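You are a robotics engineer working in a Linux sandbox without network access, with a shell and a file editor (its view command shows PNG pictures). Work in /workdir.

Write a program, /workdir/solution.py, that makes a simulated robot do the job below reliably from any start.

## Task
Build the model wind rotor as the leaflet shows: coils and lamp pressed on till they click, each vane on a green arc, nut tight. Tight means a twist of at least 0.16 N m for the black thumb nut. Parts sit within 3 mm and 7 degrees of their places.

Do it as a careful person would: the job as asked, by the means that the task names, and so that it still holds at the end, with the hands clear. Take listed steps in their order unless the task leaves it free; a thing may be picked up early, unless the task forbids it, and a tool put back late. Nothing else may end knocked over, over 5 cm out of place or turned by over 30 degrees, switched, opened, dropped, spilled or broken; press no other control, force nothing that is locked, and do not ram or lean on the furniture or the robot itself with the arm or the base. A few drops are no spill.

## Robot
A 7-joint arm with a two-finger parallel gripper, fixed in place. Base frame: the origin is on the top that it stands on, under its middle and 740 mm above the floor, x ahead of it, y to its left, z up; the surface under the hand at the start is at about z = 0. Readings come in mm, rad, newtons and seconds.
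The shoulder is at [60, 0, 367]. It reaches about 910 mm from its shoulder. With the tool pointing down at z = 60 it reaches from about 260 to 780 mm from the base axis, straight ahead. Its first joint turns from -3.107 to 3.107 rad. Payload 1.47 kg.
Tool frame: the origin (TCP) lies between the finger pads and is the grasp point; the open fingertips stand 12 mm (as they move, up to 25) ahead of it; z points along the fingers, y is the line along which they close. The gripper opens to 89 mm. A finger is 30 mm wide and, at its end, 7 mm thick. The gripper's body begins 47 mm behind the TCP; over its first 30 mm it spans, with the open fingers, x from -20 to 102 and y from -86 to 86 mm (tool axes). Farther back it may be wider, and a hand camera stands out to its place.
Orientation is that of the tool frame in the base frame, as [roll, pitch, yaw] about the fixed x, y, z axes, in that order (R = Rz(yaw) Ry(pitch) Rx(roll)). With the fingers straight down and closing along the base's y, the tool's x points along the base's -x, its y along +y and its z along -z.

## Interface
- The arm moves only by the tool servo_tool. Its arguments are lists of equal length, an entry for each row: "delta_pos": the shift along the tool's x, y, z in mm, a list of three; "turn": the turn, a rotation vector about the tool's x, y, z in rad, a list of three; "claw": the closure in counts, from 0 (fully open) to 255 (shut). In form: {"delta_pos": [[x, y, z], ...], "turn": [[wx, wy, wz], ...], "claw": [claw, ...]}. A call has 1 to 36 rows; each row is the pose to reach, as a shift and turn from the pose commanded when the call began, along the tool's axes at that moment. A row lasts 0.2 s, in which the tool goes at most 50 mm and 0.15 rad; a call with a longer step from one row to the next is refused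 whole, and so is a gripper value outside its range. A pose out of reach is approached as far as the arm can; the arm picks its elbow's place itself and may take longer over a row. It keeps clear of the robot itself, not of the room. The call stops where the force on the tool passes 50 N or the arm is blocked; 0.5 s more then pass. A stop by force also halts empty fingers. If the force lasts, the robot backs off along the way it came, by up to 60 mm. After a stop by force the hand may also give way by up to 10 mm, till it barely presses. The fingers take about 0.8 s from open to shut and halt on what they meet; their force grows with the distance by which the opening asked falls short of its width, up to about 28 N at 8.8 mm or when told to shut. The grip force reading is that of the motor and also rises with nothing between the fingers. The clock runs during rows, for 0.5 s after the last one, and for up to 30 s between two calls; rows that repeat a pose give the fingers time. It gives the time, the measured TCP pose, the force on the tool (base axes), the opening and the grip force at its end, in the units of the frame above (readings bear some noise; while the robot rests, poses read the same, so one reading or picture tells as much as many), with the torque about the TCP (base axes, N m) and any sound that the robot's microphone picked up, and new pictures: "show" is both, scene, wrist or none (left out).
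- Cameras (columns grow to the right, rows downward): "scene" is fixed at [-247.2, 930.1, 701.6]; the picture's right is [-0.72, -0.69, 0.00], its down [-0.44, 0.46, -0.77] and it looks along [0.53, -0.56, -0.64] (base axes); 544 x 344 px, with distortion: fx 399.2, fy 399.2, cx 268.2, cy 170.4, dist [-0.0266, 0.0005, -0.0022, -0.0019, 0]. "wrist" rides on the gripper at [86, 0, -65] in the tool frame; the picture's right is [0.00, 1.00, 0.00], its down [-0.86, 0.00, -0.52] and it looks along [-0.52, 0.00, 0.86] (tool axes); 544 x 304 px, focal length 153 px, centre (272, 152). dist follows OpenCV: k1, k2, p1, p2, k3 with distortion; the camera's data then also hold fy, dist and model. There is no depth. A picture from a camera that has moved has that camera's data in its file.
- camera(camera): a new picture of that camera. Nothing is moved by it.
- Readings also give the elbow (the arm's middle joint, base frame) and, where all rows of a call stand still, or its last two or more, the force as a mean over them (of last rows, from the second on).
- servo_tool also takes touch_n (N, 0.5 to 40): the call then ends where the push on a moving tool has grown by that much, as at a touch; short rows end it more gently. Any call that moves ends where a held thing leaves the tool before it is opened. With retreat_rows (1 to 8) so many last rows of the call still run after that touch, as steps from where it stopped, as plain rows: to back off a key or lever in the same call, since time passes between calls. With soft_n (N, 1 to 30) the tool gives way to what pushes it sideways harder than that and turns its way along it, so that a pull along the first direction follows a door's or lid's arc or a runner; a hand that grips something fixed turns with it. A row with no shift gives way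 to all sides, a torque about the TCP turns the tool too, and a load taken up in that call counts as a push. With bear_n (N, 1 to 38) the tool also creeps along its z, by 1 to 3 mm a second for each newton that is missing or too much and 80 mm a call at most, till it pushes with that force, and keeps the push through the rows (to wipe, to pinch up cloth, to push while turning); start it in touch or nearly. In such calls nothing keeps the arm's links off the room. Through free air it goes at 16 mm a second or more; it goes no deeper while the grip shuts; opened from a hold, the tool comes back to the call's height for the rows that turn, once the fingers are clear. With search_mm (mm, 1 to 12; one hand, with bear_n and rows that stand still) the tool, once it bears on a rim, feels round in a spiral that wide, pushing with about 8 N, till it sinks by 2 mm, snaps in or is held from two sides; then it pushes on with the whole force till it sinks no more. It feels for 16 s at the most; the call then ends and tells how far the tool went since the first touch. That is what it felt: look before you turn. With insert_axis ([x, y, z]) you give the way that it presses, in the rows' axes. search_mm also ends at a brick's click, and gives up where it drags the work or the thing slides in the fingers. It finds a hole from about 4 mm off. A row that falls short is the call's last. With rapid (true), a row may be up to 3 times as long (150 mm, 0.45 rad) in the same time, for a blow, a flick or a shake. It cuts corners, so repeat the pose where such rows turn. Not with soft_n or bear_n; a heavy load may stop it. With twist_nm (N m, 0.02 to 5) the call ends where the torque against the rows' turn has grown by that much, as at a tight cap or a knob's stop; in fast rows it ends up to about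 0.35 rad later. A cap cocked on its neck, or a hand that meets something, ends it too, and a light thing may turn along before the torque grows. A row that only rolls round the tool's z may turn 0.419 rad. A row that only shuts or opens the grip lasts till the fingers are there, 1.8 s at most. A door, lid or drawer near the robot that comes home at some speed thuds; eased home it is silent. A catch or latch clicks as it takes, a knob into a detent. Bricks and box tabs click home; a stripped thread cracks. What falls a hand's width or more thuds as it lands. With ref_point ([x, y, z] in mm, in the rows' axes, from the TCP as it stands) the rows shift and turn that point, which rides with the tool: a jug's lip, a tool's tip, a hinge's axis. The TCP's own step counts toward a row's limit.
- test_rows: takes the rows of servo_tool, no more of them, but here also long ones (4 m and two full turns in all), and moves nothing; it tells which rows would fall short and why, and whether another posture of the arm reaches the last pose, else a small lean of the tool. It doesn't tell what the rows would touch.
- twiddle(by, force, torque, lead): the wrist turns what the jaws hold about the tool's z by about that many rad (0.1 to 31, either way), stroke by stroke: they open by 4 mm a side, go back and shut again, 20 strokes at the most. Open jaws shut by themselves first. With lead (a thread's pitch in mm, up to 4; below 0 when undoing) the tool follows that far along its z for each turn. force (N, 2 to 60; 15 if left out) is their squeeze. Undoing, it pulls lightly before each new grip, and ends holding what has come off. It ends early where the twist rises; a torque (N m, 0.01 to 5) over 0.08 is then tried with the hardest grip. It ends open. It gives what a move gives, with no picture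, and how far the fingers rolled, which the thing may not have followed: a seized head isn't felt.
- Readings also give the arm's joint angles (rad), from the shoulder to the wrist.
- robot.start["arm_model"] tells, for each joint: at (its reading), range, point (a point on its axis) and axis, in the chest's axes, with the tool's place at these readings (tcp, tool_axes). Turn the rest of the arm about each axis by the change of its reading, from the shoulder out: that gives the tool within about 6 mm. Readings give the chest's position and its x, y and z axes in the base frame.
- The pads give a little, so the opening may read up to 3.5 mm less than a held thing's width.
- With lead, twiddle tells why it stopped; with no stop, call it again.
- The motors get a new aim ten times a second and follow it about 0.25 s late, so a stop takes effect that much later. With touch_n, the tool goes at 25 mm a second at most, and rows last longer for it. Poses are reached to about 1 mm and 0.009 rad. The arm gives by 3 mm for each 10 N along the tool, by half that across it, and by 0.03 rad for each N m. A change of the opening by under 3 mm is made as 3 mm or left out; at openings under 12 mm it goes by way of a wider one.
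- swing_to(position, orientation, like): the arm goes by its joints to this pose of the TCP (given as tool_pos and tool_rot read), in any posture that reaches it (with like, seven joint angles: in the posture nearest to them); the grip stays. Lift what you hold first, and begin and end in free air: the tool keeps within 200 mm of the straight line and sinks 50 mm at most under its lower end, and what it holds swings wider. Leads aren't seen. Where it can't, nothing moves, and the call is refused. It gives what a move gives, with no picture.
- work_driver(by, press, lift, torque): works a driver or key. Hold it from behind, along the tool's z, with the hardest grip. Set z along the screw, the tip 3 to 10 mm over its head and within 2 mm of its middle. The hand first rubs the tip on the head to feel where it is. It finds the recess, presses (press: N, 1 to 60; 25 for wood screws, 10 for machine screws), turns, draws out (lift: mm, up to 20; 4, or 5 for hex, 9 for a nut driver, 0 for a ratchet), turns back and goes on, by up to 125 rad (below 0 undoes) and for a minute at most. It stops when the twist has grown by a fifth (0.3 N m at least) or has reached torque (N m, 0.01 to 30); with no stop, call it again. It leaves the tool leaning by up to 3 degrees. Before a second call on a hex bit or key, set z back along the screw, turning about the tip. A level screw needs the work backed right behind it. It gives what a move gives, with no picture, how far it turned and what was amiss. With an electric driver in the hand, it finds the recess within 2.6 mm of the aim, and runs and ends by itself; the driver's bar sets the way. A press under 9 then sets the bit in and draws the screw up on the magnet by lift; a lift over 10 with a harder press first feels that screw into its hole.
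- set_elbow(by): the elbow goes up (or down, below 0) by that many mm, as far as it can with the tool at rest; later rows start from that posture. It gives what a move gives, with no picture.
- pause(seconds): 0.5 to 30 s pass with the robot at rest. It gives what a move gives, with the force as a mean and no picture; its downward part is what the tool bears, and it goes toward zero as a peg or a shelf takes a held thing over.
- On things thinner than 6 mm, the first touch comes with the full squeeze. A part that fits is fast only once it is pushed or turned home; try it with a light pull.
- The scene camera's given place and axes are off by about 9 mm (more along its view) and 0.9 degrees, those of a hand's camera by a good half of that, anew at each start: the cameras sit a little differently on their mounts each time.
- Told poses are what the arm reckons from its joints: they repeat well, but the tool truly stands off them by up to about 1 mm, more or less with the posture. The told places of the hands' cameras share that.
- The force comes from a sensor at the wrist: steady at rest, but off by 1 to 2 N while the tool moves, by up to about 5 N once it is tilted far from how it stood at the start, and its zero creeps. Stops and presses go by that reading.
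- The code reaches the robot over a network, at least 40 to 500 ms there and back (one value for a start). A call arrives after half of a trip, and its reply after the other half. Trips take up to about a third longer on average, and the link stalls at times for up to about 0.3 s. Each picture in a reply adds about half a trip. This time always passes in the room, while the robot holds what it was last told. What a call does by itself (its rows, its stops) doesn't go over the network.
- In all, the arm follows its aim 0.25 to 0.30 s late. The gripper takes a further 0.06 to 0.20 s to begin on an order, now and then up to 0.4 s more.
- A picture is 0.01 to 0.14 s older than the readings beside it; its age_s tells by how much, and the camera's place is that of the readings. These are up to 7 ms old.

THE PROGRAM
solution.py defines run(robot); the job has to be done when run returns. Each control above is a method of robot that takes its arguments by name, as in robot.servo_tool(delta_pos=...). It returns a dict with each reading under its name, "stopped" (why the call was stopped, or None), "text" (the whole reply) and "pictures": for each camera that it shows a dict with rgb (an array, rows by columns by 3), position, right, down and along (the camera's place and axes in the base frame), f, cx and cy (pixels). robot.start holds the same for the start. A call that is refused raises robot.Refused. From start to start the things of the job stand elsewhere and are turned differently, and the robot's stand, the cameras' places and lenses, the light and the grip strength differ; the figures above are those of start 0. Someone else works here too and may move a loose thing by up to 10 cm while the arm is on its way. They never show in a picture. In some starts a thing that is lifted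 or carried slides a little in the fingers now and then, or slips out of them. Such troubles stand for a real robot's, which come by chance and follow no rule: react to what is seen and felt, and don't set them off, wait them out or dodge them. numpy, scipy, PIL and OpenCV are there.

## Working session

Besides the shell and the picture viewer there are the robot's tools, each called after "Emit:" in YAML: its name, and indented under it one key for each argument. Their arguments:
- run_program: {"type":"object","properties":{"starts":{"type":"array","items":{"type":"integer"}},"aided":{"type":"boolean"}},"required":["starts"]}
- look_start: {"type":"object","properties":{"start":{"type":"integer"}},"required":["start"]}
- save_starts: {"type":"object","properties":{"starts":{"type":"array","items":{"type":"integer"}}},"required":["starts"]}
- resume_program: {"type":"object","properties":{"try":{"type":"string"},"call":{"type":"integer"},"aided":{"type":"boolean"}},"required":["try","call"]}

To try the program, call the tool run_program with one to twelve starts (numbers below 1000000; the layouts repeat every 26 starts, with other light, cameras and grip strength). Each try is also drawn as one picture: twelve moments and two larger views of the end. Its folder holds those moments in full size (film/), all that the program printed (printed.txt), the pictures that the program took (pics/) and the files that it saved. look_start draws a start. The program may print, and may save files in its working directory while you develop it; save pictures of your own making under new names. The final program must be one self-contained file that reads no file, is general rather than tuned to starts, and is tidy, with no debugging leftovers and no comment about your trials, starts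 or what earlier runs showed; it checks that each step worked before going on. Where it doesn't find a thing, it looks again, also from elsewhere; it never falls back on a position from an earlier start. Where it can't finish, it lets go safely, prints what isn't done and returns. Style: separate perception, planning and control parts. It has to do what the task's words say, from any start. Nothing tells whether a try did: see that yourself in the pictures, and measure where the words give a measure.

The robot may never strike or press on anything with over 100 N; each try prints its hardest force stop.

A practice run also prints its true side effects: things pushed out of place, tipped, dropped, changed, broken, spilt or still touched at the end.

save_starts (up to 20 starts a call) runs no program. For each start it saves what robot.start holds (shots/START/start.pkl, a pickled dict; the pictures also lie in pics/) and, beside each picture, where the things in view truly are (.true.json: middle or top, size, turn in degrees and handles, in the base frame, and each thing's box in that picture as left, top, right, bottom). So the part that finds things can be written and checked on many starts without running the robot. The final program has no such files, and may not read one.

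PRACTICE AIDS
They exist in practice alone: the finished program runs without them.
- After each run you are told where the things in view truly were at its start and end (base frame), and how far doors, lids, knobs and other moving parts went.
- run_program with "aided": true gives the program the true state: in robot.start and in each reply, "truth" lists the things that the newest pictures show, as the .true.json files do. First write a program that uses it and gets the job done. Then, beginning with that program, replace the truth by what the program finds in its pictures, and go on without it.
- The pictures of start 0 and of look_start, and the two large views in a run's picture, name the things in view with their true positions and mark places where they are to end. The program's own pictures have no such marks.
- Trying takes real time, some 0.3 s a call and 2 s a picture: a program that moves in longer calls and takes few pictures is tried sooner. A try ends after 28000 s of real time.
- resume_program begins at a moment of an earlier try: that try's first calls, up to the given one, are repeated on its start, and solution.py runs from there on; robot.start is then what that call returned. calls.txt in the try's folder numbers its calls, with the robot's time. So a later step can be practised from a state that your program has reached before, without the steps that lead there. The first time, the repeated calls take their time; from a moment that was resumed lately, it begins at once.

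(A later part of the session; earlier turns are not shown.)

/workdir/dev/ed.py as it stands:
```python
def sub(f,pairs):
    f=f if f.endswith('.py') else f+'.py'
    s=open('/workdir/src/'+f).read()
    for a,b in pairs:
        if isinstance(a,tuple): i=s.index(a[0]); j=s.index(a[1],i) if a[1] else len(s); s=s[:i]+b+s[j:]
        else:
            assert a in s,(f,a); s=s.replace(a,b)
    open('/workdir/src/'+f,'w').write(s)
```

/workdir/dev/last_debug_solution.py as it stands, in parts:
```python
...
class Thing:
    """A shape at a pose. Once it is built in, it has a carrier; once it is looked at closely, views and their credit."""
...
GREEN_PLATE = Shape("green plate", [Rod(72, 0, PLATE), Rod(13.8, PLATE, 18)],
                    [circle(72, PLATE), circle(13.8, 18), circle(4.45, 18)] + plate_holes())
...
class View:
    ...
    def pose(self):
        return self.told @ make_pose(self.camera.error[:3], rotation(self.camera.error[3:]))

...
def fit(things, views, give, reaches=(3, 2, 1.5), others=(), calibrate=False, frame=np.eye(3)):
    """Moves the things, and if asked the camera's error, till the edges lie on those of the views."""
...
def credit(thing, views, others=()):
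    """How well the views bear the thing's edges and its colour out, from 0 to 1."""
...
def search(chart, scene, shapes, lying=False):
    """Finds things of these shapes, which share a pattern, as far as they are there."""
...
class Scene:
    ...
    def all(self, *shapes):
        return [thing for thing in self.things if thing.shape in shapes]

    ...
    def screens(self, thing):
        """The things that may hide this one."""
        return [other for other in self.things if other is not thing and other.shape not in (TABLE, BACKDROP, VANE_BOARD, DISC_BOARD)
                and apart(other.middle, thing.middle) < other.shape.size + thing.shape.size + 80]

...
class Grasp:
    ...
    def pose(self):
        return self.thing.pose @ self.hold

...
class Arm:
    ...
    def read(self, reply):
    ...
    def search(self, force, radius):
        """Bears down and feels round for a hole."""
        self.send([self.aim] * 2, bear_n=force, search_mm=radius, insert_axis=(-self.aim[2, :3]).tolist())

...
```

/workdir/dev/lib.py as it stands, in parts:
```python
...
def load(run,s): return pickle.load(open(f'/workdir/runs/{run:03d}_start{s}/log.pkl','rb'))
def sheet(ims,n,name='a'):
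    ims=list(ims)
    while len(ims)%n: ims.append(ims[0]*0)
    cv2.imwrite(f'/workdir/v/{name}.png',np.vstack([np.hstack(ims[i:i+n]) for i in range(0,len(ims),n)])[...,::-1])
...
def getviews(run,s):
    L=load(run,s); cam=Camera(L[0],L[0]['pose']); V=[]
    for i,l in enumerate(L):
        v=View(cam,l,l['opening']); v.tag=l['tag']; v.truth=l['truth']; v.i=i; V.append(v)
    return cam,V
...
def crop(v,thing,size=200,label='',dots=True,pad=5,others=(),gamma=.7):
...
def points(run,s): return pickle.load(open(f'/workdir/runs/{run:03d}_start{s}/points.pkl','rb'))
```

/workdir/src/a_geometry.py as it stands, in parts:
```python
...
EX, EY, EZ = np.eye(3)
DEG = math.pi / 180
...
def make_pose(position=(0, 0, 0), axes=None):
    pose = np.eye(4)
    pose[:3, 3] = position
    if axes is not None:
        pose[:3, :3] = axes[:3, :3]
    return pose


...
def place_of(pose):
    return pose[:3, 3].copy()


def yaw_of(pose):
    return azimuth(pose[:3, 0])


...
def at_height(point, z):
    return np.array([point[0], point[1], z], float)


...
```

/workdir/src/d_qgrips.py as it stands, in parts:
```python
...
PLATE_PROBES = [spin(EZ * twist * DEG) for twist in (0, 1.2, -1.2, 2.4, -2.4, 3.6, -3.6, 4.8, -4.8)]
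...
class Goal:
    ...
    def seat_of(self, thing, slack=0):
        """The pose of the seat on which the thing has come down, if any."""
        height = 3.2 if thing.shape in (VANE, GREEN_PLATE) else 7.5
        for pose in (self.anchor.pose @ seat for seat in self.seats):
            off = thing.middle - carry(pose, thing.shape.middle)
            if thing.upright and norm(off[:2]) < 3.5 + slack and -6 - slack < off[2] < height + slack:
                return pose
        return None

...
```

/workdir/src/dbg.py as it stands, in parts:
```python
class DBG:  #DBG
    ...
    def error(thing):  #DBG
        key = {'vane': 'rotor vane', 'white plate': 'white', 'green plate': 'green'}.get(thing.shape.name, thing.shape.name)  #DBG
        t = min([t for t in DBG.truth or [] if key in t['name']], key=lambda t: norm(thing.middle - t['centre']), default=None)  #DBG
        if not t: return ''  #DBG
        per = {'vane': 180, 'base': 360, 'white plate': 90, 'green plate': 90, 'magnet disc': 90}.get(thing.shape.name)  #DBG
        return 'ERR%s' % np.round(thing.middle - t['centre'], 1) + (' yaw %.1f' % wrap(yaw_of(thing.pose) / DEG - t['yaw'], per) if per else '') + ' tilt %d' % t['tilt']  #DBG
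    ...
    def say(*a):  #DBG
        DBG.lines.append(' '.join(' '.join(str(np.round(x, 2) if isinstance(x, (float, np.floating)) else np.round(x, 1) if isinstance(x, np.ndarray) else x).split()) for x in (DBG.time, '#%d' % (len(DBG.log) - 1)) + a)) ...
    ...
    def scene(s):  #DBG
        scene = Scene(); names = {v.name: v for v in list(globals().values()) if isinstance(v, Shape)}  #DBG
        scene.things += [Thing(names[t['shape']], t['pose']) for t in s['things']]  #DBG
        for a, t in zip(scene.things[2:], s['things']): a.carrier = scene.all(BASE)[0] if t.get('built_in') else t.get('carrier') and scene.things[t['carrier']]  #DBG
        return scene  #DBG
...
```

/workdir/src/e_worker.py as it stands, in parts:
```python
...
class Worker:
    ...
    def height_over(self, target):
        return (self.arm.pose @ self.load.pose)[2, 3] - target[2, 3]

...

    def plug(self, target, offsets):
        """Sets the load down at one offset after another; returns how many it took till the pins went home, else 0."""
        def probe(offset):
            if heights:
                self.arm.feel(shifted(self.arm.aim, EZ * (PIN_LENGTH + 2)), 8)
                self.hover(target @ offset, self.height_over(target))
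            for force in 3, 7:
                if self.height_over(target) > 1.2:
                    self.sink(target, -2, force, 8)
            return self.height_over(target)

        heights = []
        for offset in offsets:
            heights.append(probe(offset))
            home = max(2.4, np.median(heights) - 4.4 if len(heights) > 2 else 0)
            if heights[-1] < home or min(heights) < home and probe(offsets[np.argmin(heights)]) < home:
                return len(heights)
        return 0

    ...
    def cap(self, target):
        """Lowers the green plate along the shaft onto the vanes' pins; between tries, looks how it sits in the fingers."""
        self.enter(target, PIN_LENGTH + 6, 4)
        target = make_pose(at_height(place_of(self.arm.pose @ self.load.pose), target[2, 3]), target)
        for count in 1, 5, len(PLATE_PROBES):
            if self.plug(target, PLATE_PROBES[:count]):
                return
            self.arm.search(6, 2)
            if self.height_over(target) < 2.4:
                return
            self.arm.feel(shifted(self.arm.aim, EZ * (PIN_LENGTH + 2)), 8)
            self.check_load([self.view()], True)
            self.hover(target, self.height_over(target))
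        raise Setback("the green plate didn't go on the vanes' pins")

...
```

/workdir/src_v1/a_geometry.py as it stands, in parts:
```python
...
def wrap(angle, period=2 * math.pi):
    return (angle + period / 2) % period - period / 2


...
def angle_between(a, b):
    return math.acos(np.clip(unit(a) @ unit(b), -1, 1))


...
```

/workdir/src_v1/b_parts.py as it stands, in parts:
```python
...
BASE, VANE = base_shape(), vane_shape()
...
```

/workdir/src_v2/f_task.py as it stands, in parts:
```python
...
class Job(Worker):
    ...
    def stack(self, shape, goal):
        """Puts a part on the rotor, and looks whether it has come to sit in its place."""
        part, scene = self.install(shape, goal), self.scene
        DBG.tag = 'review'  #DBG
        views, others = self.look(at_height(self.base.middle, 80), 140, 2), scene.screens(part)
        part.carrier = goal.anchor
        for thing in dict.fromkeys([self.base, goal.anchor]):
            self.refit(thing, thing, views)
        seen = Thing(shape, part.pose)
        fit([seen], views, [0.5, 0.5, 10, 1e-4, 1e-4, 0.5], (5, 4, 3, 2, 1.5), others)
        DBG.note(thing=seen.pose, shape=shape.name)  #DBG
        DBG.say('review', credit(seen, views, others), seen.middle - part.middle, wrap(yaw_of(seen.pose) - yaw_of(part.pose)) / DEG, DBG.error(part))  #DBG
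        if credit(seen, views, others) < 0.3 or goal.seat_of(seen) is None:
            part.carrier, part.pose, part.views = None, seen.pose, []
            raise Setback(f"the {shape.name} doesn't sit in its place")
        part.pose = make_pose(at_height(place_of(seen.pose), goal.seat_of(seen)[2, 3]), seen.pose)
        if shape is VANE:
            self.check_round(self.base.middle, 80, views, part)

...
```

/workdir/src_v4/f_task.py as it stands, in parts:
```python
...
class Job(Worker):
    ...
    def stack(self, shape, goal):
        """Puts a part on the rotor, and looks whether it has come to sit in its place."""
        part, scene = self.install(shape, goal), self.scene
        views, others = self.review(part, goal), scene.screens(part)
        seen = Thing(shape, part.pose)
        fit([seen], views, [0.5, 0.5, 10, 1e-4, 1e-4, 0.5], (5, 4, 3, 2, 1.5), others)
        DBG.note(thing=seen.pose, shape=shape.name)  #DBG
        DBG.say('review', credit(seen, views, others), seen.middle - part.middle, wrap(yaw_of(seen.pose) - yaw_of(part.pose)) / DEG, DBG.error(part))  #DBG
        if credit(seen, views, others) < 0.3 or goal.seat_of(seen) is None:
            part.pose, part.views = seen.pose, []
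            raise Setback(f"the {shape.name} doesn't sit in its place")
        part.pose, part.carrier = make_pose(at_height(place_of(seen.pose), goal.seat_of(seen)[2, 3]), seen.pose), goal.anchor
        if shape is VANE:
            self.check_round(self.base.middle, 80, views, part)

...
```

View /workdir/runs/037_start151/film.png

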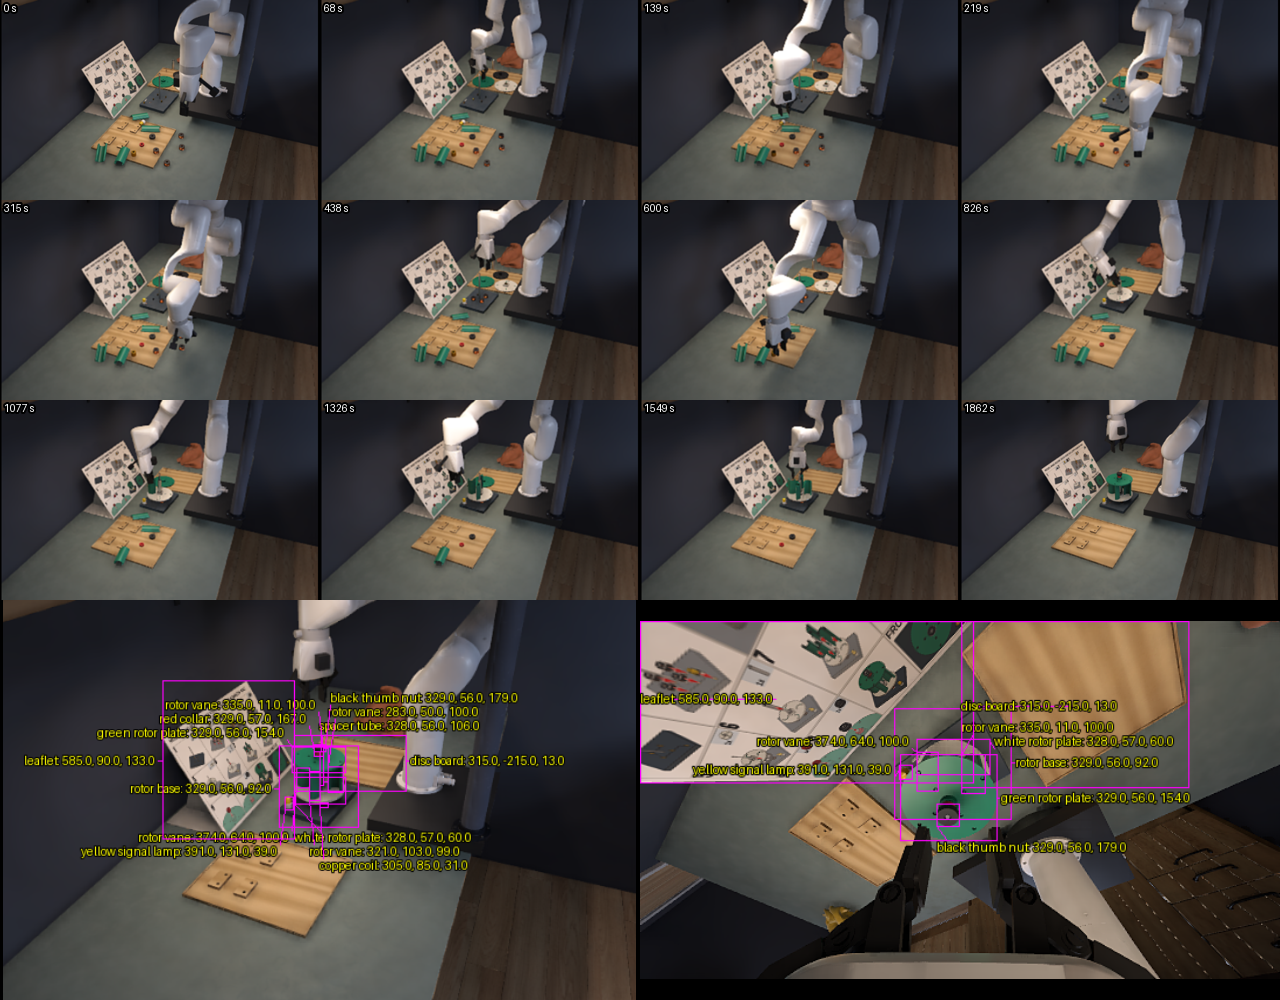

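```bash
cd /workdir && cat > dev/green.py <<'EOF'
import glob, re, sys
for f in sorted(glob.glob('/workdir/runs/0[23]*_start*/say.txt')):
    if f.split('/')[-2][:3] < sys.argv[1]: continue
    t = open(f).read()
    m = re.search(r'===== 14 green plate\n(.*?)(===== 15|\Z)', t, re.S)
    if not m: continue
    out = []
    for l in m.group(1).splitlines():
        w = l.replace('[', ' ').replace(']', ' ').split()
        if len(w) < 4: continue
        if w[2] == 'sink': out.append('%s%s' % ('' if w[3] == '-2' else 'e', w[7]))
        if w[2] == 'search': out.append('S' + w[5])
        if w[2] == 'review': out.append('| R %s z%s y%s' % (w[3], w[6], w[7]))
        if w[2] == 'SETBACK': out.append('!')
    c = re.search(r'===== 15 collar\n(.*?)(===== 16|\Z)', t, re.S)
    if c:
        ls = [l.replace('[', ' ').replace(']', ' ').split() for l in c.group(1).splitlines()]
        out += ['| col'] + [w[7] for w in ls if len(w) > 7 and w[2] == 'sink'][-1:] + ['S' + w[5] for w in ls if len(w) > 5 and w[2] == 'search'][-1:] + ['Rz' + w[6] for w in ls if len(w) > 6 and w[2] == 'review'][-1:]
    print(f.split('/')[-2].replace('_start', '/'), ' '.join(out)[-150:])
EOF
python3 dev/green.py 025
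```

```text
025/103 e41.3 S-0.7 | R 0.75 z-1.3 y0.44 | col 9.6 S-0.7 Rz-1.1
025/79 e28.1 S-0.4 | R 0.75 z-0.9 y0.73 | col -0.7 Rz-0.6
025/85 e27.9 S21.7 e21.2 S-1. | R 0.78 z-0.8 y0.26 | col 23. S-1.3 Rz0.1
025/87 e27.5 S-1. | R 0.78 z-1. y-0.15 | col 9.3 S-1.2 Rz-1.
025/88 e27. S4.7 4.7 4.7 4.7 4.7 -0.9 | R 0.79 z-0.9 y-1.52 | col 8.9 S-1.1 Rz-0.5
025/89 e10.9 -0.7 | R 0.74 z-0.6 y-0.57 | col -0.8 Rz-0.4
025/90 e27.6 S-0.9 | R 0.76 z-1.2 y0.68 | col 21.3 S-1.3 Rz0.1
025/91 e41. S-0.5 | R 0.74 z-0.9 y0.89 | col -0.6 Rz-0.5
026/100 e27.8 S-0.7 | R 0.7 z-0.5 y-0.26 | col 3.9 Rz0.5
026/102 e40.8 S3.1 3.1 3.1 6.6 3.7 -1. | R 0.79 z-1.3 y-1.01 | col 10. S0.3 Rz-0.
026/104 e41. S-1.1 | R 0.77 z-1. y-0.97 | col -0.6 Rz-0.2
026/86 .8 6.6 6.9 6.7 6.6 6.3 6.8 6.7 7.5 7. 6.6 6.4 6.9 6.7 6.8 6.5 ! 6.9 6.5 6.7 6.5 6.6 6.4 6.8 6.8 7.2 6.9 6.6 6.3 6.8 6.6 6.8 6.5 7. 6.8 7.2 7.1 6.6 6.4
026/94 e9.9 5.8 5.8 5.8 5.9 5.5 5.6 10.9 5.7 5.7 5.5 5.8 5.9 5.8 5.7 ! e28.4 S5.3 5.3 5.3 5.2 5.1 5.5 5.5 5.3 5.3 5.3 5.3 5.1 5.1 5. 3.7 ! ! ! !
026/95 e10.3 9. 9. 11.7 8.9 9. 9. 8.9 8.9 8.9 8.9 8.8 8.7 7.5 6.1 ! e41.9 S-0.5 | R 0.78 z-0.6 y0.66 | col -1. Rz-1.2
026/99 e41.9 S2.3 2.3 2.5 -0.7 | R 0.76 z-1. y0.3 | col 22.9 S-1.1 Rz-0.3
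027/105 e42.2 S4.6 4.7 4.3 9.8 -0.5 | R 0.76 z-0.7 y-0.48 | col 10. S-0.7 Rz-0.2
027/106 e9.2 3.7 3. | R 0.6 z1.9 y0.3 | col 8.9 S1.6 Rz2.9
027/107 e41.5 S27.4 e27.2 S-1. | R 0.76 z-1.1 y0.44 | col 22.5 S-1.1 Rz-0.
027/108 e41. S2.2 2.2 2.2 | R 0.77 z-0.9 y-0.9 | col -1. Rz-1.
027/110 e27.6 S-0.9 | R 0.73 z-0.9 y-0.37 | col -1.7 Rz-0.7
027/111 ! e10. 6.5 -0.9 | R 0.75 z-1.3 y-0.21 | col 9.6 S-1.4 Rz-1.1
028/113 e41.4 S-0.8 | R 0.78 z-0.8 y-0.48 | col -0.9 Rz-1.1
028/114 e41.9 S-0.6 | R 0.75 z-0.5 y0.47 | col 9.1 S-1.5 Rz-0.4
028/115 e27.8 S21.1 e10.4 -0.8 | R 0.79 z-0.6 y-0.45 | col 0.4 Rz-0.6
028/116 e9.1 -0.4 | R 0.78 z-0.8 y0.65 | col -0.9 Rz-1.7
028/118 e41.3 S-1. | R 0.77 z-1. y-0.43 | col 0.9 Rz-1.3
028/119 e27.8 S-0.7 | R 0.79 z-0.9 y-0.41 | col 23.1 S-0.6 Rz-0.3
028/120 e41.1 S-0.7 | R 0.74 z-0.2 y0.13 | col -1.1 Rz-1.
030/121 e10.2 0.9 | R 0.79 z-0.5 y0.09 | col 9.8 S-0.9 Rz-1.3
030/122 e9.9 -1.2 | R 0.76 z-1. y-0.1 | col -0.9 Rz-0.8
030/123 e10. 6.1 5. 4.8 4.8 5. 5. -0.9 | R 0.77 z-1.2 y-1.48 | col 22. S-1.8 Rz-1.
030/124 e41.9 S-0.7 | R 0.78 z-1.1 y0.88 | col 9.8 S-0.2 Rz-0.5
030/125 e41.2 S-1.1 | R 0.79 z-0.9 y0.28 | col -1. Rz-0.4
030/126 e41.5 S1.7 1.7 1.7 | R 0.76 z-0.6 y1.26 | col 9.9 S-1.4 Rz-0.1
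030/127 e27.1 S-1. | R 0.69 z-0.9 y-0.68 | col -1.1 Rz0.8
030/128 e27.9 S3.7 3.8 3.8 5.1 4.8 9.4 4.6 8.4 -0.4 | R 0.76 z-0.7 y-1.3 | col 23.2 S-0.7 Rz-0.7
031/129 e26.6 S1.9 1.9 1.9 | R 0.77 z-0.8 y0.66 | col 22.5 S-0.9 Rz0.4
031/131 e41.2 S27.2 e27.2 S-1.3 | R 0.74 z-0.9 y0.7 | col 22.7 S-1.6 Rz-2.4
031/132 e41.6 S-0.5 | R 0.76 z-1.1 y-1.24 | col 23.1 S-1.1 Rz-1.
031/133 e41.3 S-0.6 | R 0.78 z-0.4 y-0.52 | col 22.5 S-0.9 Rz-1.2
031/134 e27.7 S-0.9 | R 0.76 z-0.8 y-0.21 | col 9.8 S-0.8 Rz-0.8
031/135 e41.1 S-0.9 | R 0.79 z-0.7 y-0.8 | col 10. S0.4 Rz0.5
031/138 e41. S21.3 e21.3 S-1. | R 0.77 z-1. y-0.12 | col 9.4 S-0.9 Rz-0.7
032/136 e42.1 S-0.7 | R 0.77 z-0.6 y-0.07 | col 22.9 S-1.8 Rz-1.
032/137 e41.1 S-1.3 | R 0.74 z-0.7 y-0.25 | col 23. S-0.9 Rz-2.5
032/139 e28.1 S-0.7 | R 0.77 z-0.5 y-0.58 | col 23. S-0.6 Rz0.3
032/140 e27.6 S-0.7 | R 0.75 z-0.8 y-0.27 | col 23.1 S-0.9 Rz-1.5
032/141 e41.4 S-0.6 | R 0.73 z-1. y-0.91 | col -1. Rz-0.2
032/155 e28.7 S-0.1 | R 0.78 z-0.5 y-0.23 | col 21.4 S-2.3 Rz0.6
032/164 ! e27. S4.5 4.5 4.5 4.6 4.5 4.8 2.2 | R 0.78 z-0.8 y1.69 | col -0.9 Rz-2.2
035/142 e42.2 S-0.5 | R 0.73 z-0.8 y0.13 | col 22.4 S-0.2 Rz-1.2
035/143 e10.2 7.8 -1. | R 0.77 z-0.8 y-0.48 | col -1. Rz-1.1
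035/144 e27.9 S21.9 e21.9 S4. 3. -0.3 | R 0.76 z-0.9 y-0.52 | col 22.6 S-0.8 Rz-0.5
035/145 e41.3 S2.2 2.1 2.1 | R 0.77 z-0.7 y-0.88 | col -0.7 Rz-0.6
035/146 e10.6 0.8 | R 0.74 z-0.9 y-0.69 | col 22.6 S-1.5 Rz-0.3
035/147 e41.2 S-0.4 | R 0.71 z-0.4 y-2.2 | col 9.7 S-1. Rz-0.6
035/148 e41.6 S-1. | R 0.79 z-1.1 y-0.24 | col 22.5 S-1.3 Rz-1.
035/182 ! e41.6 S2.1 2.1 2.2 | R 0.52 z2.3 y-0.86 | col 10.4 S2.7 Rz1.2
037/149 e41.1 S4.5 4.5 4.1 7.5 4.8 6.2 4.8 10. 4.9 12.3 4.9 10.5 4. | R 0.54 z1.1 y-2.16 | col 2.3 Rz1.8
037/150 e41.8 S-0.8 | R 0.73 z-0.4 y0.15 | col 23.3 S-0.8 Rz-0.2
037/151 ! e41.6 S2.1 2.1 2.1 | R 0.49 z2.3 y-1.02 | col 9.4 S1.6 Rz2.1
037/152 e27.9 S-0.7 | R 0.79 z-0.9 y0.4 | col 23.3 S-1.3 Rz-0.6
037/153 e9.8 -1.1 | R 0.77 z-0.7 y0.21 | col -1.3 Rz-0.3
037/154 e26.6 S2.7 2.7 2.4 | R 0.78 z-0.7 y-0.71 | col 23.2 S-0.8 Rz-0.2
037/157 e41.6 S-1. | R 0.8 z-1. y0.11 | col 10.5 S0. Rz-2.
037/158 e28.3 S-0.2 | R 0.72 z-1. y-0.02 | col -0.9 Rz-1.
```

```bash
cd /workdir && cat src/c_perception.py | sed -n 60,182p; grep -n -A14 "^def settle\|^def held_pose\|^def close_fit" src/c_search.py; cat dev/lib.py
```

```text
    def __init__(self, camera, picture, opening):
        self.camera, self.hand, self.told = camera, hand_shape(round(opening), False), told_pose(picture)
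        self.tool = self.told @ inverse(camera.mount)
        self.rgb, self.toned = picture["rgb"].astype(np.float32), None
        self.focal, self.centre = picture["f"], np.array([picture["cx"], picture["cy"]]) - 0.5

    @property
    def pose(self):
        return self.told @ make_pose(self.camera.error[:3], rotation(self.camera.error[3:]))

    @property
    def eye(self):
        return place_of(self.pose)

    def project(self, points):
        local = carry(inverse(self.pose), points)
        return local[..., :2] / local[..., 2:].clip(1e-3) * self.focal + self.centre

    def shows(self, points, others=()):
        """Which points lie in the picture, hidden neither by the hand nor by the other things."""
        seen = np.all(np.abs(self.project(points) - self.centre) < self.centre - 3, 1)
        for thing, skin in [(Thing(self.hand, self.tool), -1.5)] + [(thing, -0.5) for thing in others]:
            into = inverse(thing.pose)
            if seen.any():
                seen[seen] = ~thing.shape.hides(carry(into, points[seen]), carry(into, self.eye), skin)
        return seen

    @property
    def tones(self):
        if self.toned is None or self.toned[0] is not self.camera.white:
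            self.toned = self.camera.white, tones_of(self.rgb, self.camera.white)
        return self.toned[1]

    def slants(self):
        """For each pixel, the way across its edge with the angle doubled; short where there is no clear edge."""
        logs = np.log(cv2.GaussianBlur(self.rgb, (0, 0), 0.6) + 40)
        across = cv2.Sobel(logs, -1, 1, 0) + 1j * cv2.Sobel(logs, -1, 0, 1)
        doubled, energy = (ndimage.gaussian_filter(values.sum(-1), 0.6) for values in (across ** 2, abs(across) ** 2))
        pixels = np.indices(energy.shape)[::-1].reshape(2, -1).T
        rays = np.column_stack([pixels - self.centre, np.full(len(pixels), self.focal)])
        doubled *= self.shows(carry(self.pose, 3 * rays)).reshape(energy.shape) / (energy + 0.1)
        return np.dstack([doubled.real, doubled.imag]).astype(np.float32)

    def match(self, thing, shifts, others=()):
        """For each shift of the thing, how well its outline runs along the picture's edges."""
        points, normals, _ = self.outline(thing, others)
        doubled = (normals @ [1, 1j]) ** 2
        found = sample(self.slants, self.project(points + shifts[:, None]))
        return (found[..., 0] @ doubled.real + found[..., 1] @ doubled.imag) / (len(points) + 15)

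    def outline(self, thing, others=()):
        """The thing's edge points in sight: their places, their outward ways in the picture, their cues."""
        eye = carry(inverse(thing.pose), self.eye)
        pieces = [edge.seen_from(eye) for edge in thing.shape.edges]
        cues = np.repeat([edge.cue for edge in thing.shape.edges], [len(piece) for piece in pieces])
        local = np.concatenate(pieces)
        points, (tangents, outward) = carry(thing.pose, local[:, 0]), (local[:, 1:] @ thing.pose[:3, :3].T).swapaxes(0, 1)
        uv = self.project(points)
        normals = unit(self.project(points + 0.1 * tangents) - uv)[:, ::-1] * [1, -1]
        normals *= np.sign(((self.project(points + 0.1 * outward) - uv) * normals).sum(1))[:, None]
        seen = ~thing.shape.hides(local[:, 0], eye) & self.shows(points, others)
        if GREEN in cues:
            rays = unit(local[:, 0] - eye)
            beside = unit(np.cross(rays, local[:, 1]))
            beside *= np.sign((beside * local[:, 2]).sum(1))[:, None]
            seen &= ~thing.shape.hides(eye + 3 * (local[:, 0] + 0.7 * beside - eye), eye, 0)
        return points[seen], normals[seen], cues[seen]

    def nearest_edges(self, points, normals, cues, reach):
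        """For each point, how many pixels outward the best edge within reach lies, and its strength."""
        offsets = np.arange(-reach - 0.75, reach + 0.76, 0.25)
        uv = self.project(points)[:, None] + normals[:, None] * offsets[:, None]
        sideways = (normals[:, ::-1] * [0.6, -0.6])[:, None]
        profile = sum(sample(self.rgb, uv + k * sideways) for k in (-1, 0, 1)) / 3
        strength = edge_strength(profile[:, :-4], profile[:, 4:], cues[:, None])
        before, here, after = strength[:, :-2], strength[:, 1:-1], strength[:, 2:]
        offsets = offsets[3:-3] + 0.125 * (before - after) / np.minimum(before - 2 * here + after, -1e-6)
        peaks = here * ((here >= before) & (here >= after))
        best = np.arange(len(points)), (peaks / (1 + (offsets / reach) ** 2)).argmax(1)
        return offsets[best].clip(-reach, reach), peaks[best].clip(0, 1)


def edge_strength(inner, outer, cues):
    """About 1 where the colours on the two sides make a clear edge of the cue's kind."""
    step = (outer - inner) / (6 + 0.06 * (outer + inner).mean(-1, keepdims=True))
    return np.choose(cues, [norm(step) / 1.7, step.mean(-1), -step.mean(-1), step @ [1.25, -1.1, 0]])


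def fit(things, views, give, reaches=(3, 2, 1.5), others=(), calibrate=False, frame=np.eye(3)):
    """Moves the things, and if asked the camera's error, till the edges lie on those of the views."""
    camera = views[0].camera
    stiffness = 1 / np.concatenate([np.tile(give, len(things)), [6] * 3 + [0.012] * 3]) ** 2
    moved = np.concatenate([np.zeros(6 * len(things)), camera.error * calibrate])
    for reach in reaches:
        rows, misses, trust = [], [], []
        for (k, thing), view in itertools.product(enumerate(things), views):
            points, normals, cues = view.outline(thing, others)
            offsets, strength = view.nearest_edges(points, normals, cues, reach)
            axes, rays = view.pose[:3, :3], carry(inverse(view.pose), points)
            slope = np.column_stack([normals, -(normals * rays[:, :2]).sum(1) / rays[:, 2]]) * view.focal / rays[:, 2:]
            row = np.zeros((len(points), len(moved)))
            pull = slope @ axes.T
            row[:, 6 * k:6 * k + 6] = np.hstack([pull @ frame, np.cross(points - thing.middle, pull) @ frame])
            row[:, -6:] = -np.hstack([slope, np.cross(rays, slope)]) * calibrate
            rows.append(row), misses.append(offsets), trust.append(strength ** 2)
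        rows, misses, trust = map(np.concatenate, (rows, misses, trust))
        step = np.zeros(len(moved))
        for spread in reach * np.array([1, 0.5, 0.35, 0.3]):
            weighted = rows.T * trust / (1 + ((misses - rows @ step) / spread) ** 2) ** 2
            step = np.linalg.solve(weighted @ rows + np.diag(stiffness), weighted @ misses - stiffness * moved)
        moved += step
        camera.error += step[-6:]
        for thing, change in zip(things, step.reshape(-1, 6)):
            thing.pose = shifted(turned(thing.pose, frame @ change[3:], thing.middle), frame @ change[:3])


def agreement(thing, view, others=()):
    """The share of the thing's edges in sight that the picture bears out."""
    points, normals, cues = view.outline(thing, others)
    offsets, strength = view.nearest_edges(points, normals, cues, 1.5)
    return (strength * np.exp(-(offsets / 0.8) ** 2)).sum() / (len(points) + 3) / view.camera.clarity
172:def settle(shape, poses, views, give, others=(), reach=4):
173-    """Fits the shape from each of the poses and their lookalikes, and returns the best (credit, thing)."""
174-    trials = [Thing(shape, turned(pose, pose[:3, 2] * turn, carry(pose, shape.middle)))
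175-              for pose in poses for turn in LOOKALIKE_TURNS.get(shape, [0])]
176-    for thing in trials:
177-        fit([thing], views, give, np.geomspace(reach, 2, 4), others)
178-    best = max(trials, key=lambda thing: credit(thing, views, others))
179-    fit([best], views, give, (2, 1.5), others)
180-    return credit(best, views, others), best
181-
182-
183-def track(group, views, span):
184-    """The motion of the group's first thing, if it is seen to have slid by up to span with the rest on it; else None."""
185-    def moved(motion):
186-        return [Thing(thing.shape, motion @ thing.pose) for thing in group]
--
217:def close_fit(thing, views, others):
218-    """The (credit, thing) that close views show at a thing's place; one that stands is level unless they show otherwise."""
219-    shape, foot = thing.shape, thing.points[:, 2].min()
220-    if thing.upright:
221-        level = turned(thing.pose, np.cross(thing.pose[:3, 2], EZ) * np.sign(thing.pose[2, 2]), thing.middle)
222-        foot = Thing(shape, level).points[:, 2].min()
223-        floors = (0, BOARD_TOP) if foot < BOARD_TOP + 3 and shape is not VANE else [foot]
224-        trials = [(settle(shape, [shifted(level, EZ * (z - foot))], views, FLAT, others, 8), z) for z in floors]
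225-        (score, seen), _ = max(trials, key=lambda trial: trial[0][0] - 0.02 * abs(trial[1] - foot))
226-    else:
227-        score, seen = settle(shape, [thing.pose], views, FREE, others, 8)
228-    if thing.upright or score < 0.68:
229-        poses = [seen.pose] + [shifted(thing.pose, aside / 4) for aside in SIDESTEPS[1:9] if not thing.upright]
230-        if 0.25 < score < 0.6:
231-            poses += [shifted(seen.pose, unit(seen.middle - view.eye) * depth) for view in views for depth in (-16, -8, 8, 16)]
--
271:def held_pose(load, views, others, may_tip):
272-    """The pose of a load in the tool's frame; it may have slid downward and tipped between the pads."""
273-    def score(pose, view):
274-        seen = Thing(load.shape, view.tool @ pose)
275-        frame = axes_from(seen.middle - view.eye, view.tool[:3, 1])
276-        fit([seen], [view], [0.5, 0.3, 3, 0.002, 0.002, 0.002], (2, 1.5, 1.5), others, frame=frame)
277-        return agreement(seen, view, others)
278-
279-    def trial(slide, tip):
280-        pose = turned(shifted(load.pose, -tool[2, :3] * slide), EY * tip * DEG, EZ * 18)
281-        return np.mean([score(pose, view) for view in views]) - 0.07 * (bool(slide) + bool(tip)) - 0.004 * (slide + abs(tip)), pose
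282-
283-    def twisted(pose, twist):
284-        plate = Thing(load.shape, pose @ spin(EZ * twist * DEG))
285-        fit([plate], views[:1], [2, 2, 2, 0.03, 0.03, 0.03], (3, 2, 1.5), others)
import pickle,sys,glob,time
sys.path.insert(0,'/workdir/dev')
_f=['a_geometry','dbg']+sorted(g[13:-3] for g in glob.glob('/workdir/src/[b-z]_*.py'))
for _n in _f: exec(compile(open(f'/workdir/src/{_n}.py').read(),f'/workdir/src/{_n}.py','exec'))
def load(run,s): return pickle.load(open(f'/workdir/runs/{run:03d}_start{s}/log.pkl','rb'))
def sheet(ims,n,name='a'):
    ims=list(ims)
    while len(ims)%n: ims.append(ims[0]*0)
    cv2.imwrite(f'/workdir/v/{name}.png',np.vstack([np.hstack(ims[i:i+n]) for i in range(0,len(ims),n)])[...,::-1])
def swivel(q):
    e,w,T=arm_chain(q); a=unit(w-SHOULDER); up=unit(EZ-a*a[2]); e=e-SHOULDER
    return math.atan2(e@np.cross(a,up),e@up)
SETS=[(11,s) for s in (2,6,16,25)]+[(12,s) for s in (26,27,29,31,34,37,38,43)]
SH=dict(base=BASE,bearing=BEARING,magnet=DISC,white=WHITE_PLATE,green=GREEN_PLATE,tube=TUBE,collar=COLLAR,coil=COIL,nut=NUT,lamp=LAMP); SH['rotor vane']=VANE; SH['vane board']=VANE_BOARD
def shape_of(name):
    for k,s in SH.items():
        if k in name: return s
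def getviews(run,s):
    L=load(run,s); cam=Camera(L[0],L[0]['pose']); V=[]
    for i,l in enumerate(L):
        v=View(cam,l,l['opening']); v.tag=l['tag']; v.truth=l['truth']; v.i=i; V.append(v)
    return cam,V
def truths(V):
    T={}
    for v in V:
        for t in v.truth or []: T.setdefault((t['name'],tuple(t['centre'])),t)
    return list(T.values())
def flat_thing(t): return Thing(shape_of(t['name']),flat_pose(at_height(t['centre'],t['foot_top_z'][0]),t['yaw']*DEG))
def crop(v,thing,size=200,label='',dots=True,pad=5,others=(),gamma=.7):
    u=v.project(carry(thing.pose,thing.shape.points)); lo,hi=u.min(0).clip(0,544)-pad,u.max(0).clip(0,[544,304])+pad; c=(lo+hi)/2; s=size/(hi-lo).max()
    im=cv2.warpAffine(v.rgb,np.array([[s,0,size/2-s*c[0]],[0,s,size/2-s*c[1]]]),(size,size),flags=cv2.INTER_CUBIC)
    im=(255*(im.clip(0,255)/255.)**gamma).astype('u1')
    if dots:
        for p in v.project(v.outline(thing,others)[0]):
            x,y=np.round((p-c)*s+size/2).astype(int)
            if 0<=x<size and 0<=y<size: im[y:y+1+(size>250),x:x+1+(size>250)]=(255,0,255)
    cv2.putText(im,label,(2,12),0,.4,(255,255,0)); return im
NM={v.name:v for v in list(globals().values()) if isinstance(v,Shape)}
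def worlds():
    W={s%26:[Thing(NM[n],p) for n,p in r[1]] for s,r in pickle.load(open('/workdir/dev/stock.pkl','rb')).items() if s!=25}
    for f in sorted(glob.glob('/workdir/runs/*/points.pkl')):
        P=pickle.load(open(f,'rb'))
        if 1 in P and len(P[1]['things'])>=21: W[int(f.split('start')[1].split('/')[0].split('_')[0])%26]=DBG.scene(P[1]).things
    return W
def points(run,s): return pickle.load(open(f'/workdir/runs/{run:03d}_start{s}/points.pkl','rb'))
```

```bash
cd /workdir && cat > dev/g2.py <<'EOF'
exec(open('/workdir/dev/lib.py').read())
ims=[]
for s in (149,151,150,152,153,154,157,158):
    cam,V=getviews(37,s); P=points(37,s); vars(cam).update(P[15]['camera']); sc=DBG.scene(P[15]); L=load(37,s)
    views=[v for v,l in zip(V,L) if l['step']==14 and l['tag']=='review'][-2:]
    part=sc.all(GREEN_PLATE)[0]; others=sc.screens(part); out=[]
    for give in [0.5,0.5,10,1e-4,1e-4,.5],[0.5,0.5,10,.05,.05,.5],[1,1,10,.1,.1,.5]:
        seen=Thing(GREEN_PLATE,part.pose); fit([seen],views,give,(5,4,3,2,1.5),others)
        out.append('c%.2f z%.1f t%.1f top%.1f'%(credit(seen,views,others),seen.pose[2,3]-143,math.acos(seen.pose[2,2])/DEG, seen.points[:,2].max()-161))
    print(s,out,[np.round(v.eye-part.middle) for v in views])
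    if s in(149,151,150): ims+=[crop(v,seen,400,str(s),others=others) for v in views]
sheet([ims[i] for i in (0,2,4,1,3,5)],3)
EOF
OMP_NUM_THREADS=1 timeout 500 python3 dev/g2.py
```

```text
149 ['c0.54 z1.1 t0.0 top1.1', 'c0.77 z2.2 t3.4 top3.0', 'c0.77 z2.2 t3.5 top3.0'] [array([ -4., -34., 123.]), array([ 30.,  14., 123.])]
151 ['c0.50 z2.3 t0.0 top2.3', 'c0.75 z2.2 t3.2 top2.9', 'c0.75 z2.2 t3.3 top3.0'] [array([ 36.,  30., 137.]), array([ 32., -36., 137.])]
150 ['c0.74 z-0.4 t0.0 top-0.4', 'c0.74 z-0.4 t0.2 top-0.3', 'c0.74 z-0.4 t0.2 top-0.3'] [array([ 37.,   5., 122.]), array([ -7.,  39., 125.])]
152 ['c0.79 z-0.9 t0.0 top-0.9', 'c0.80 z-0.9 t0.5 top-0.8', 'c0.80 z-0.9 t0.5 top-0.8'] [array([ 40.,  19., 137.]), array([-18.,  39., 138.])]
153 ['c0.77 z-0.7 t0.0 top-0.7', 'c0.77 z-0.7 t0.2 top-0.7', 'c0.77 z-0.7 t0.2 top-0.7'] [array([ 14.,  37., 131.]), array([ 38., -14., 131.])]
154 ['c0.78 z-0.7 t0.0 top-0.7', 'c0.78 z-0.7 t0.0 top-0.7', 'c0.78 z-0.7 t0.0 top-0.7'] [array([ 26., -30., 133.]), array([ 30.,  26., 132.])]
157 ['c0.81 z-1.0 t0.0 top-1.0', 'c0.81 z-1.0 t0.1 top-0.9', 'c0.80 z-0.9 t0.1 top-0.9'] [array([ 37.,  -1., 131.]), array([ -2., -37., 131.])]
158 ['c0.72 z-1.0 t0.0 top-1.0', 'c0.73 z-0.9 t0.5 top-0.8', 'c0.73 z-0.9 t0.5 top-0.8'] [array([ 39., -22., 131.]), array([ 22.,  38., 132.])]
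```

View /workdir/v/a.png

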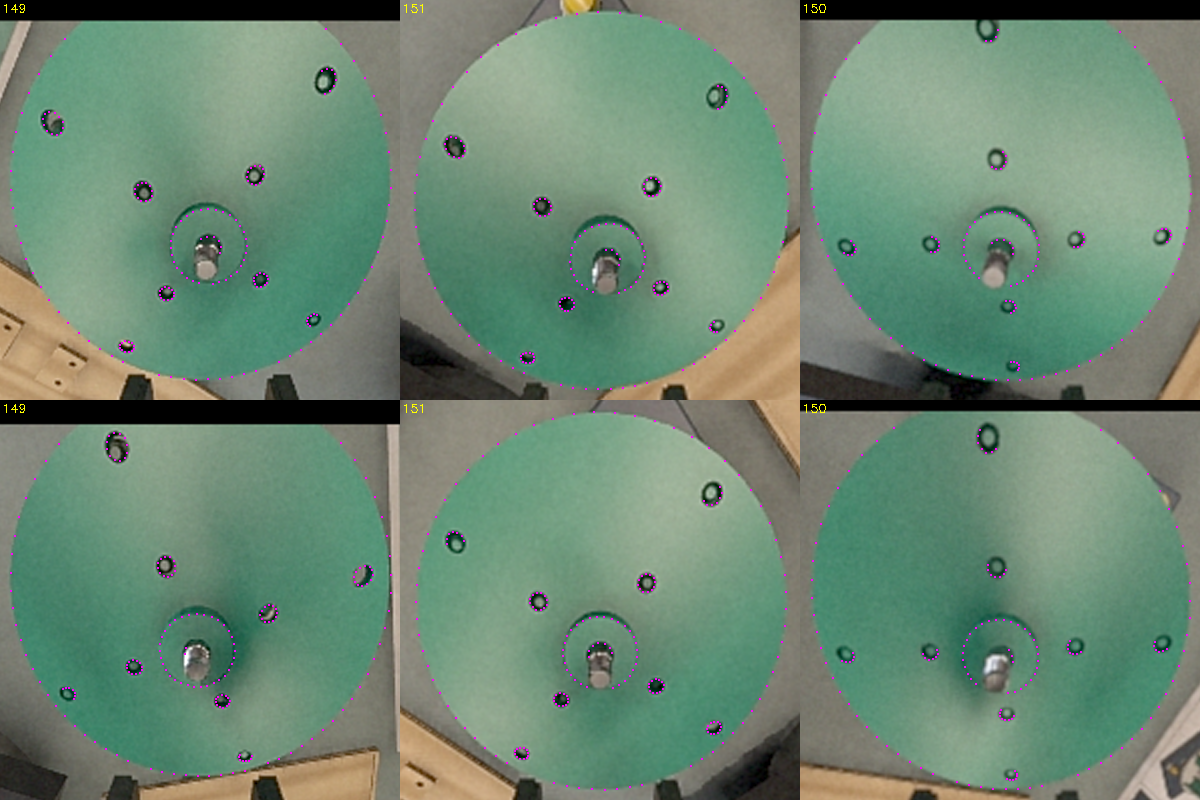

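```bash
cd /workdir && python3 - <<'EOF'
exec(open('/workdir/dev/ed.py').read())
sub('e_worker.py',[('''    def plug(self, target, offsets):
''','''    def plug(self, target, offsets, leeway=2.4):
'''),
("home = max(2.4, np.median","home = max(leeway, np.median"),
('''        for count in 1, 5, len(PLATE_PROBES):
            if self.plug(target, PLATE_PROBES[:count]):
                return
            self.arm.search(6, 2)
            if self.height_over(target) < 2.4:
                return
''','''        for count, leeway in (1, 1.3), (5, 1.3), (len(PLATE_PROBES), 2.4):
            if self.plug(target, PLATE_PROBES[:count], leeway):
                return
            self.arm.search(6, 2)
            DBG.say('search', place_of(self.arm.pose @ self.load.pose) - place_of(target), self.arm.force)  #DBG
            if self.height_over(target) < leeway:
                return
''')])
sub('d_qgrips.py',[("height = 3.2 if thing.shape in (VANE, GREEN_PLATE) else 7.5","height = {GREEN_PLATE: 0.8, VANE: 3.2}.get(thing.shape, 7.5)")])
sub('f_task.py',[('''        seen = Thing(shape, part.pose)
        fit([seen], views, [0.5, 0.5, 10, 1e-4, 1e-4, 0.5], (5, 4, 3, 2, 1.5), others)
''','''        seen, tilt = Thing(shape, part.pose), 0.05 if shape is GREEN_PLATE else 1e-4
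        fit([seen], views, [0.5, 0.5, 10, tilt, tilt, 0.5], (5, 4, 3, 2, 1.5), others)
'''),
("wrap(yaw_of(seen.pose) - yaw_of(part.pose)) / DEG, DBG.error(part))","wrap(yaw_of(seen.pose) - yaw_of(part.pose)) / DEG, DBG.error(part), 'tilt', angle_between(seen.pose[:3, 2], EZ) / DEG)"),
("part.pose, part.carrier = make_pose(at_height(place_of(seen.pose), goal.seat_of(seen)[2, 3]), seen.pose), goal.anchor",
 "part.pose = make_pose(at_height(place_of(seen.pose), goal.seat_of(seen)[2, 3]), levelled(seen.pose))\n        part.carrier = goal.anchor")])
EOF
cat src/a_geometry.py | sed -n 14,120p; cat src/d_planning.py | sed -n 60,150p
```

```text
# ======================================================================================
# Geometry (mm and rad; a pose is a 4 x 4 matrix)
# ======================================================================================

EX, EY, EZ = np.eye(3)
DEG = math.pi / 180


def norm(v):
    return np.linalg.norm(v, axis=-1)


def unit(v):
    v = np.asarray(v, float)
    return v / np.maximum(norm(v), 1e-12)[..., None]


def heading(angle):
    return np.stack([np.cos(angle), np.sin(angle), np.zeros_like(angle)], -1)


def azimuth(v):
    return math.atan2(v[1], v[0])


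def rotation(vector):
    return cv2.Rodrigues(np.asarray(vector, float))[0]


def rotvec(matrix):
    return Rotation.from_matrix(matrix[:3, :3]).as_rotvec()


def axes_from(z, x):
    z = unit(z)
    x = unit(x - z * (z @ x))
    return np.column_stack([x, np.cross(z, x), z])


def make_pose(position=(0, 0, 0), axes=None):
    pose = np.eye(4)
    pose[:3, 3] = position
    if axes is not None:
        pose[:3, :3] = axes[:3, :3]
    return pose


def flat_pose(position, yaw=0.0):
    return make_pose(position, rotation(EZ * yaw))


def spin(vector):
    return make_pose(axes=rotation(vector))


def inverse(pose):
    return np.linalg.inv(pose)


def carry(pose, points):
    return np.asarray(points, float) @ pose[:3, :3].T + pose[:3, 3]


def place_of(pose):
    return pose[:3, 3].copy()


def yaw_of(pose):
    return azimuth(pose[:3, 0])


def shifted(pose, shift):
    return make_pose(pose[:3, 3] + shift, pose)


def turned(pose, vector, about):
    turn = rotation(vector)
    return make_pose(about + turn @ (pose[:3, 3] - about), turn @ pose[:3, :3])


def turns(count):
    return [spin(EZ * 2 * math.pi * k / count) for k in range(count)]


def column(pose, heights):
    return [shifted(pose, EZ * height) for height in heights]


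def at_height(point, z):
    return np.array([point[0], point[1], z], float)


def apart(a, b):
    """Distance between points as seen from above."""
    return norm(np.asarray(a)[..., :2] - np.asarray(b)[..., :2])


def blend(a, b, share):
    turn = rotation(rotvec(b[:3, :3] @ a[:3, :3].T) * share)
    return make_pose(a[:3, 3] + (b[:3, 3] - a[:3, 3]) * share, turn @ a[:3, :3])


def difference(a, b):
    """How far apart two poses are, in mm and in rad."""
    return norm(a[:3, 3] - b[:3, 3]), math.acos(np.clip(((a[:3, :3] * b[:3, :3]).sum() - 1) / 2, -1, 1))


    return flat_pose(position, side) @ spin(EY * lean) @ spin(EX * math.pi)


def high_posture(joints, radius):
    """A posture with the tool high up and pointing down, and the first and the last joint as in these."""
    raised = posture(tool_down(at_height(SHOULDER + EX * radius, CEILING), 0))
    return np.concatenate([joints[:1], raised[1:6], joints[6:]])


def strain(joints):
    """How awkward a posture is: 0 at ease, about 1 near a limit."""
    elbow = max(0, 1.1 - joints[3]) + 4 * max(0, joints[3] - 2.95) + 3 * (joints[3] > FOLDED)
    return elbow + (joints[4] / 1.3) ** 4 + 3 * max(0, 0.35 - abs(joints[5])) + (joints[6] / 2.9) ** 8


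class Scene:
    """What is known to stand on the table, and the tool's poses at which something went wrong."""

    def __init__(self):
        self.table, self.stand = Thing(TABLE, np.eye(4)), Thing(STAND, np.eye(4))
        self.things, self.mishaps = [self.table, self.stand], []

    def all(self, *shapes):
        return [thing for thing in self.things if thing.shape in shapes]

    def loose(self, *shapes):
        return [thing for thing in self.all(*shapes) if not thing.carrier]

    def built(self, *shapes):
        return [thing for thing in self.all(*shapes) if thing.carrier]

    def without(self, *things):
        rest = Scene()
        rest.things, rest.mishaps = [thing for thing in self.things if thing not in things], self.mishaps
        return rest

    def screens(self, thing):
        """The things that may hide this one."""
        return [other for other in self.things if other is not thing and other.shape not in (TABLE, BACKDROP, VANE_BOARD, DISC_BOARD)
                and apart(other.middle, thing.middle) < other.shape.size + thing.shape.size + 80]

    def shift(self, thing, motion):
        """Moves a thing and all that is built on it."""
        thing.pose = motion @ thing.pose
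        for rider in self.things:
            if rider.carrier is thing:
                self.shift(rider, motion)

    def drag(self, board, motion):
        """Moves a board or the base, and all that lies on it or is built on it."""
        for thing in self.loose(*GRIPS):
            if thing.gap(board, 3) < 3:
                thing.pose, thing.views = motion @ thing.pose if self.floor(thing.middle) else thing.pose, []
        self.shift(board, motion)

    def floor(self, points):
        """The height of the topmost flat face under each point."""
        heights = np.zeros(np.shape(points)[:-1])
        for slab in self.all(*SLABS):
            inside = slab.shape.solids[0].distance(carry(inverse(slab.pose), points) * [1, 1, 0] + EZ) < 0
            heights = np.maximum(heights, inside * (slab.pose[2, 3] + SLABS[slab.shape]))
        return heights

    def is_taken(self, thing):
        """Whether something known fills the place where this part is thought to be."""
        return (thing.points[:, 2].min() < -7 or any(thing.gap(other, 1) < -3 for other in self.all(BACKDROP))
                or any(thing.gap(other, 1) < -3 - 3 * (other.shape in SLABS) or norm(thing.middle - other.middle) < 8
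                       for other in self.screens(thing) if other.shape is not BASE))

    def rest(self, thing):
        """Raises a thing that was seen to reach into what it lies on."""
        if not thing.level and not (thing.shape is VANE and thing.upright):
            depth = -min(thing.gap(floor, 0.1) for floor in self.all(TABLE, VANE_BOARD, DISC_BOARD))
            thing.pose = shifted(thing.pose, EZ * depth)

    def covers(self, thing):
        """Whether another loose thing lies on this one."""
        lifted = [Thing(thing.shape, shifted(thing.pose, EZ * height)) for height in (6, 12, 18)]
        return any(other.middle[2] > thing.middle[2] and min(body.gap(other, 1) for body in lifted) < -0.8
                   for other in self.screens(thing) if not other.upright)

    def room(self, body, limit, ignore=()):
        for thing in self.things:
            if limit > 0 and thing not in ignore:
                limit = body.gap(thing, limit)
        return limit

    def clearance(self, pose, opening, load=None, limit=30.0, ignore=(), joints=None):
        """The free room round the hand, the arm and a load, which is a thing posed in the tool's frame."""
        joints = posture(pose) if joints is None else joints
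        if joints is None:
```

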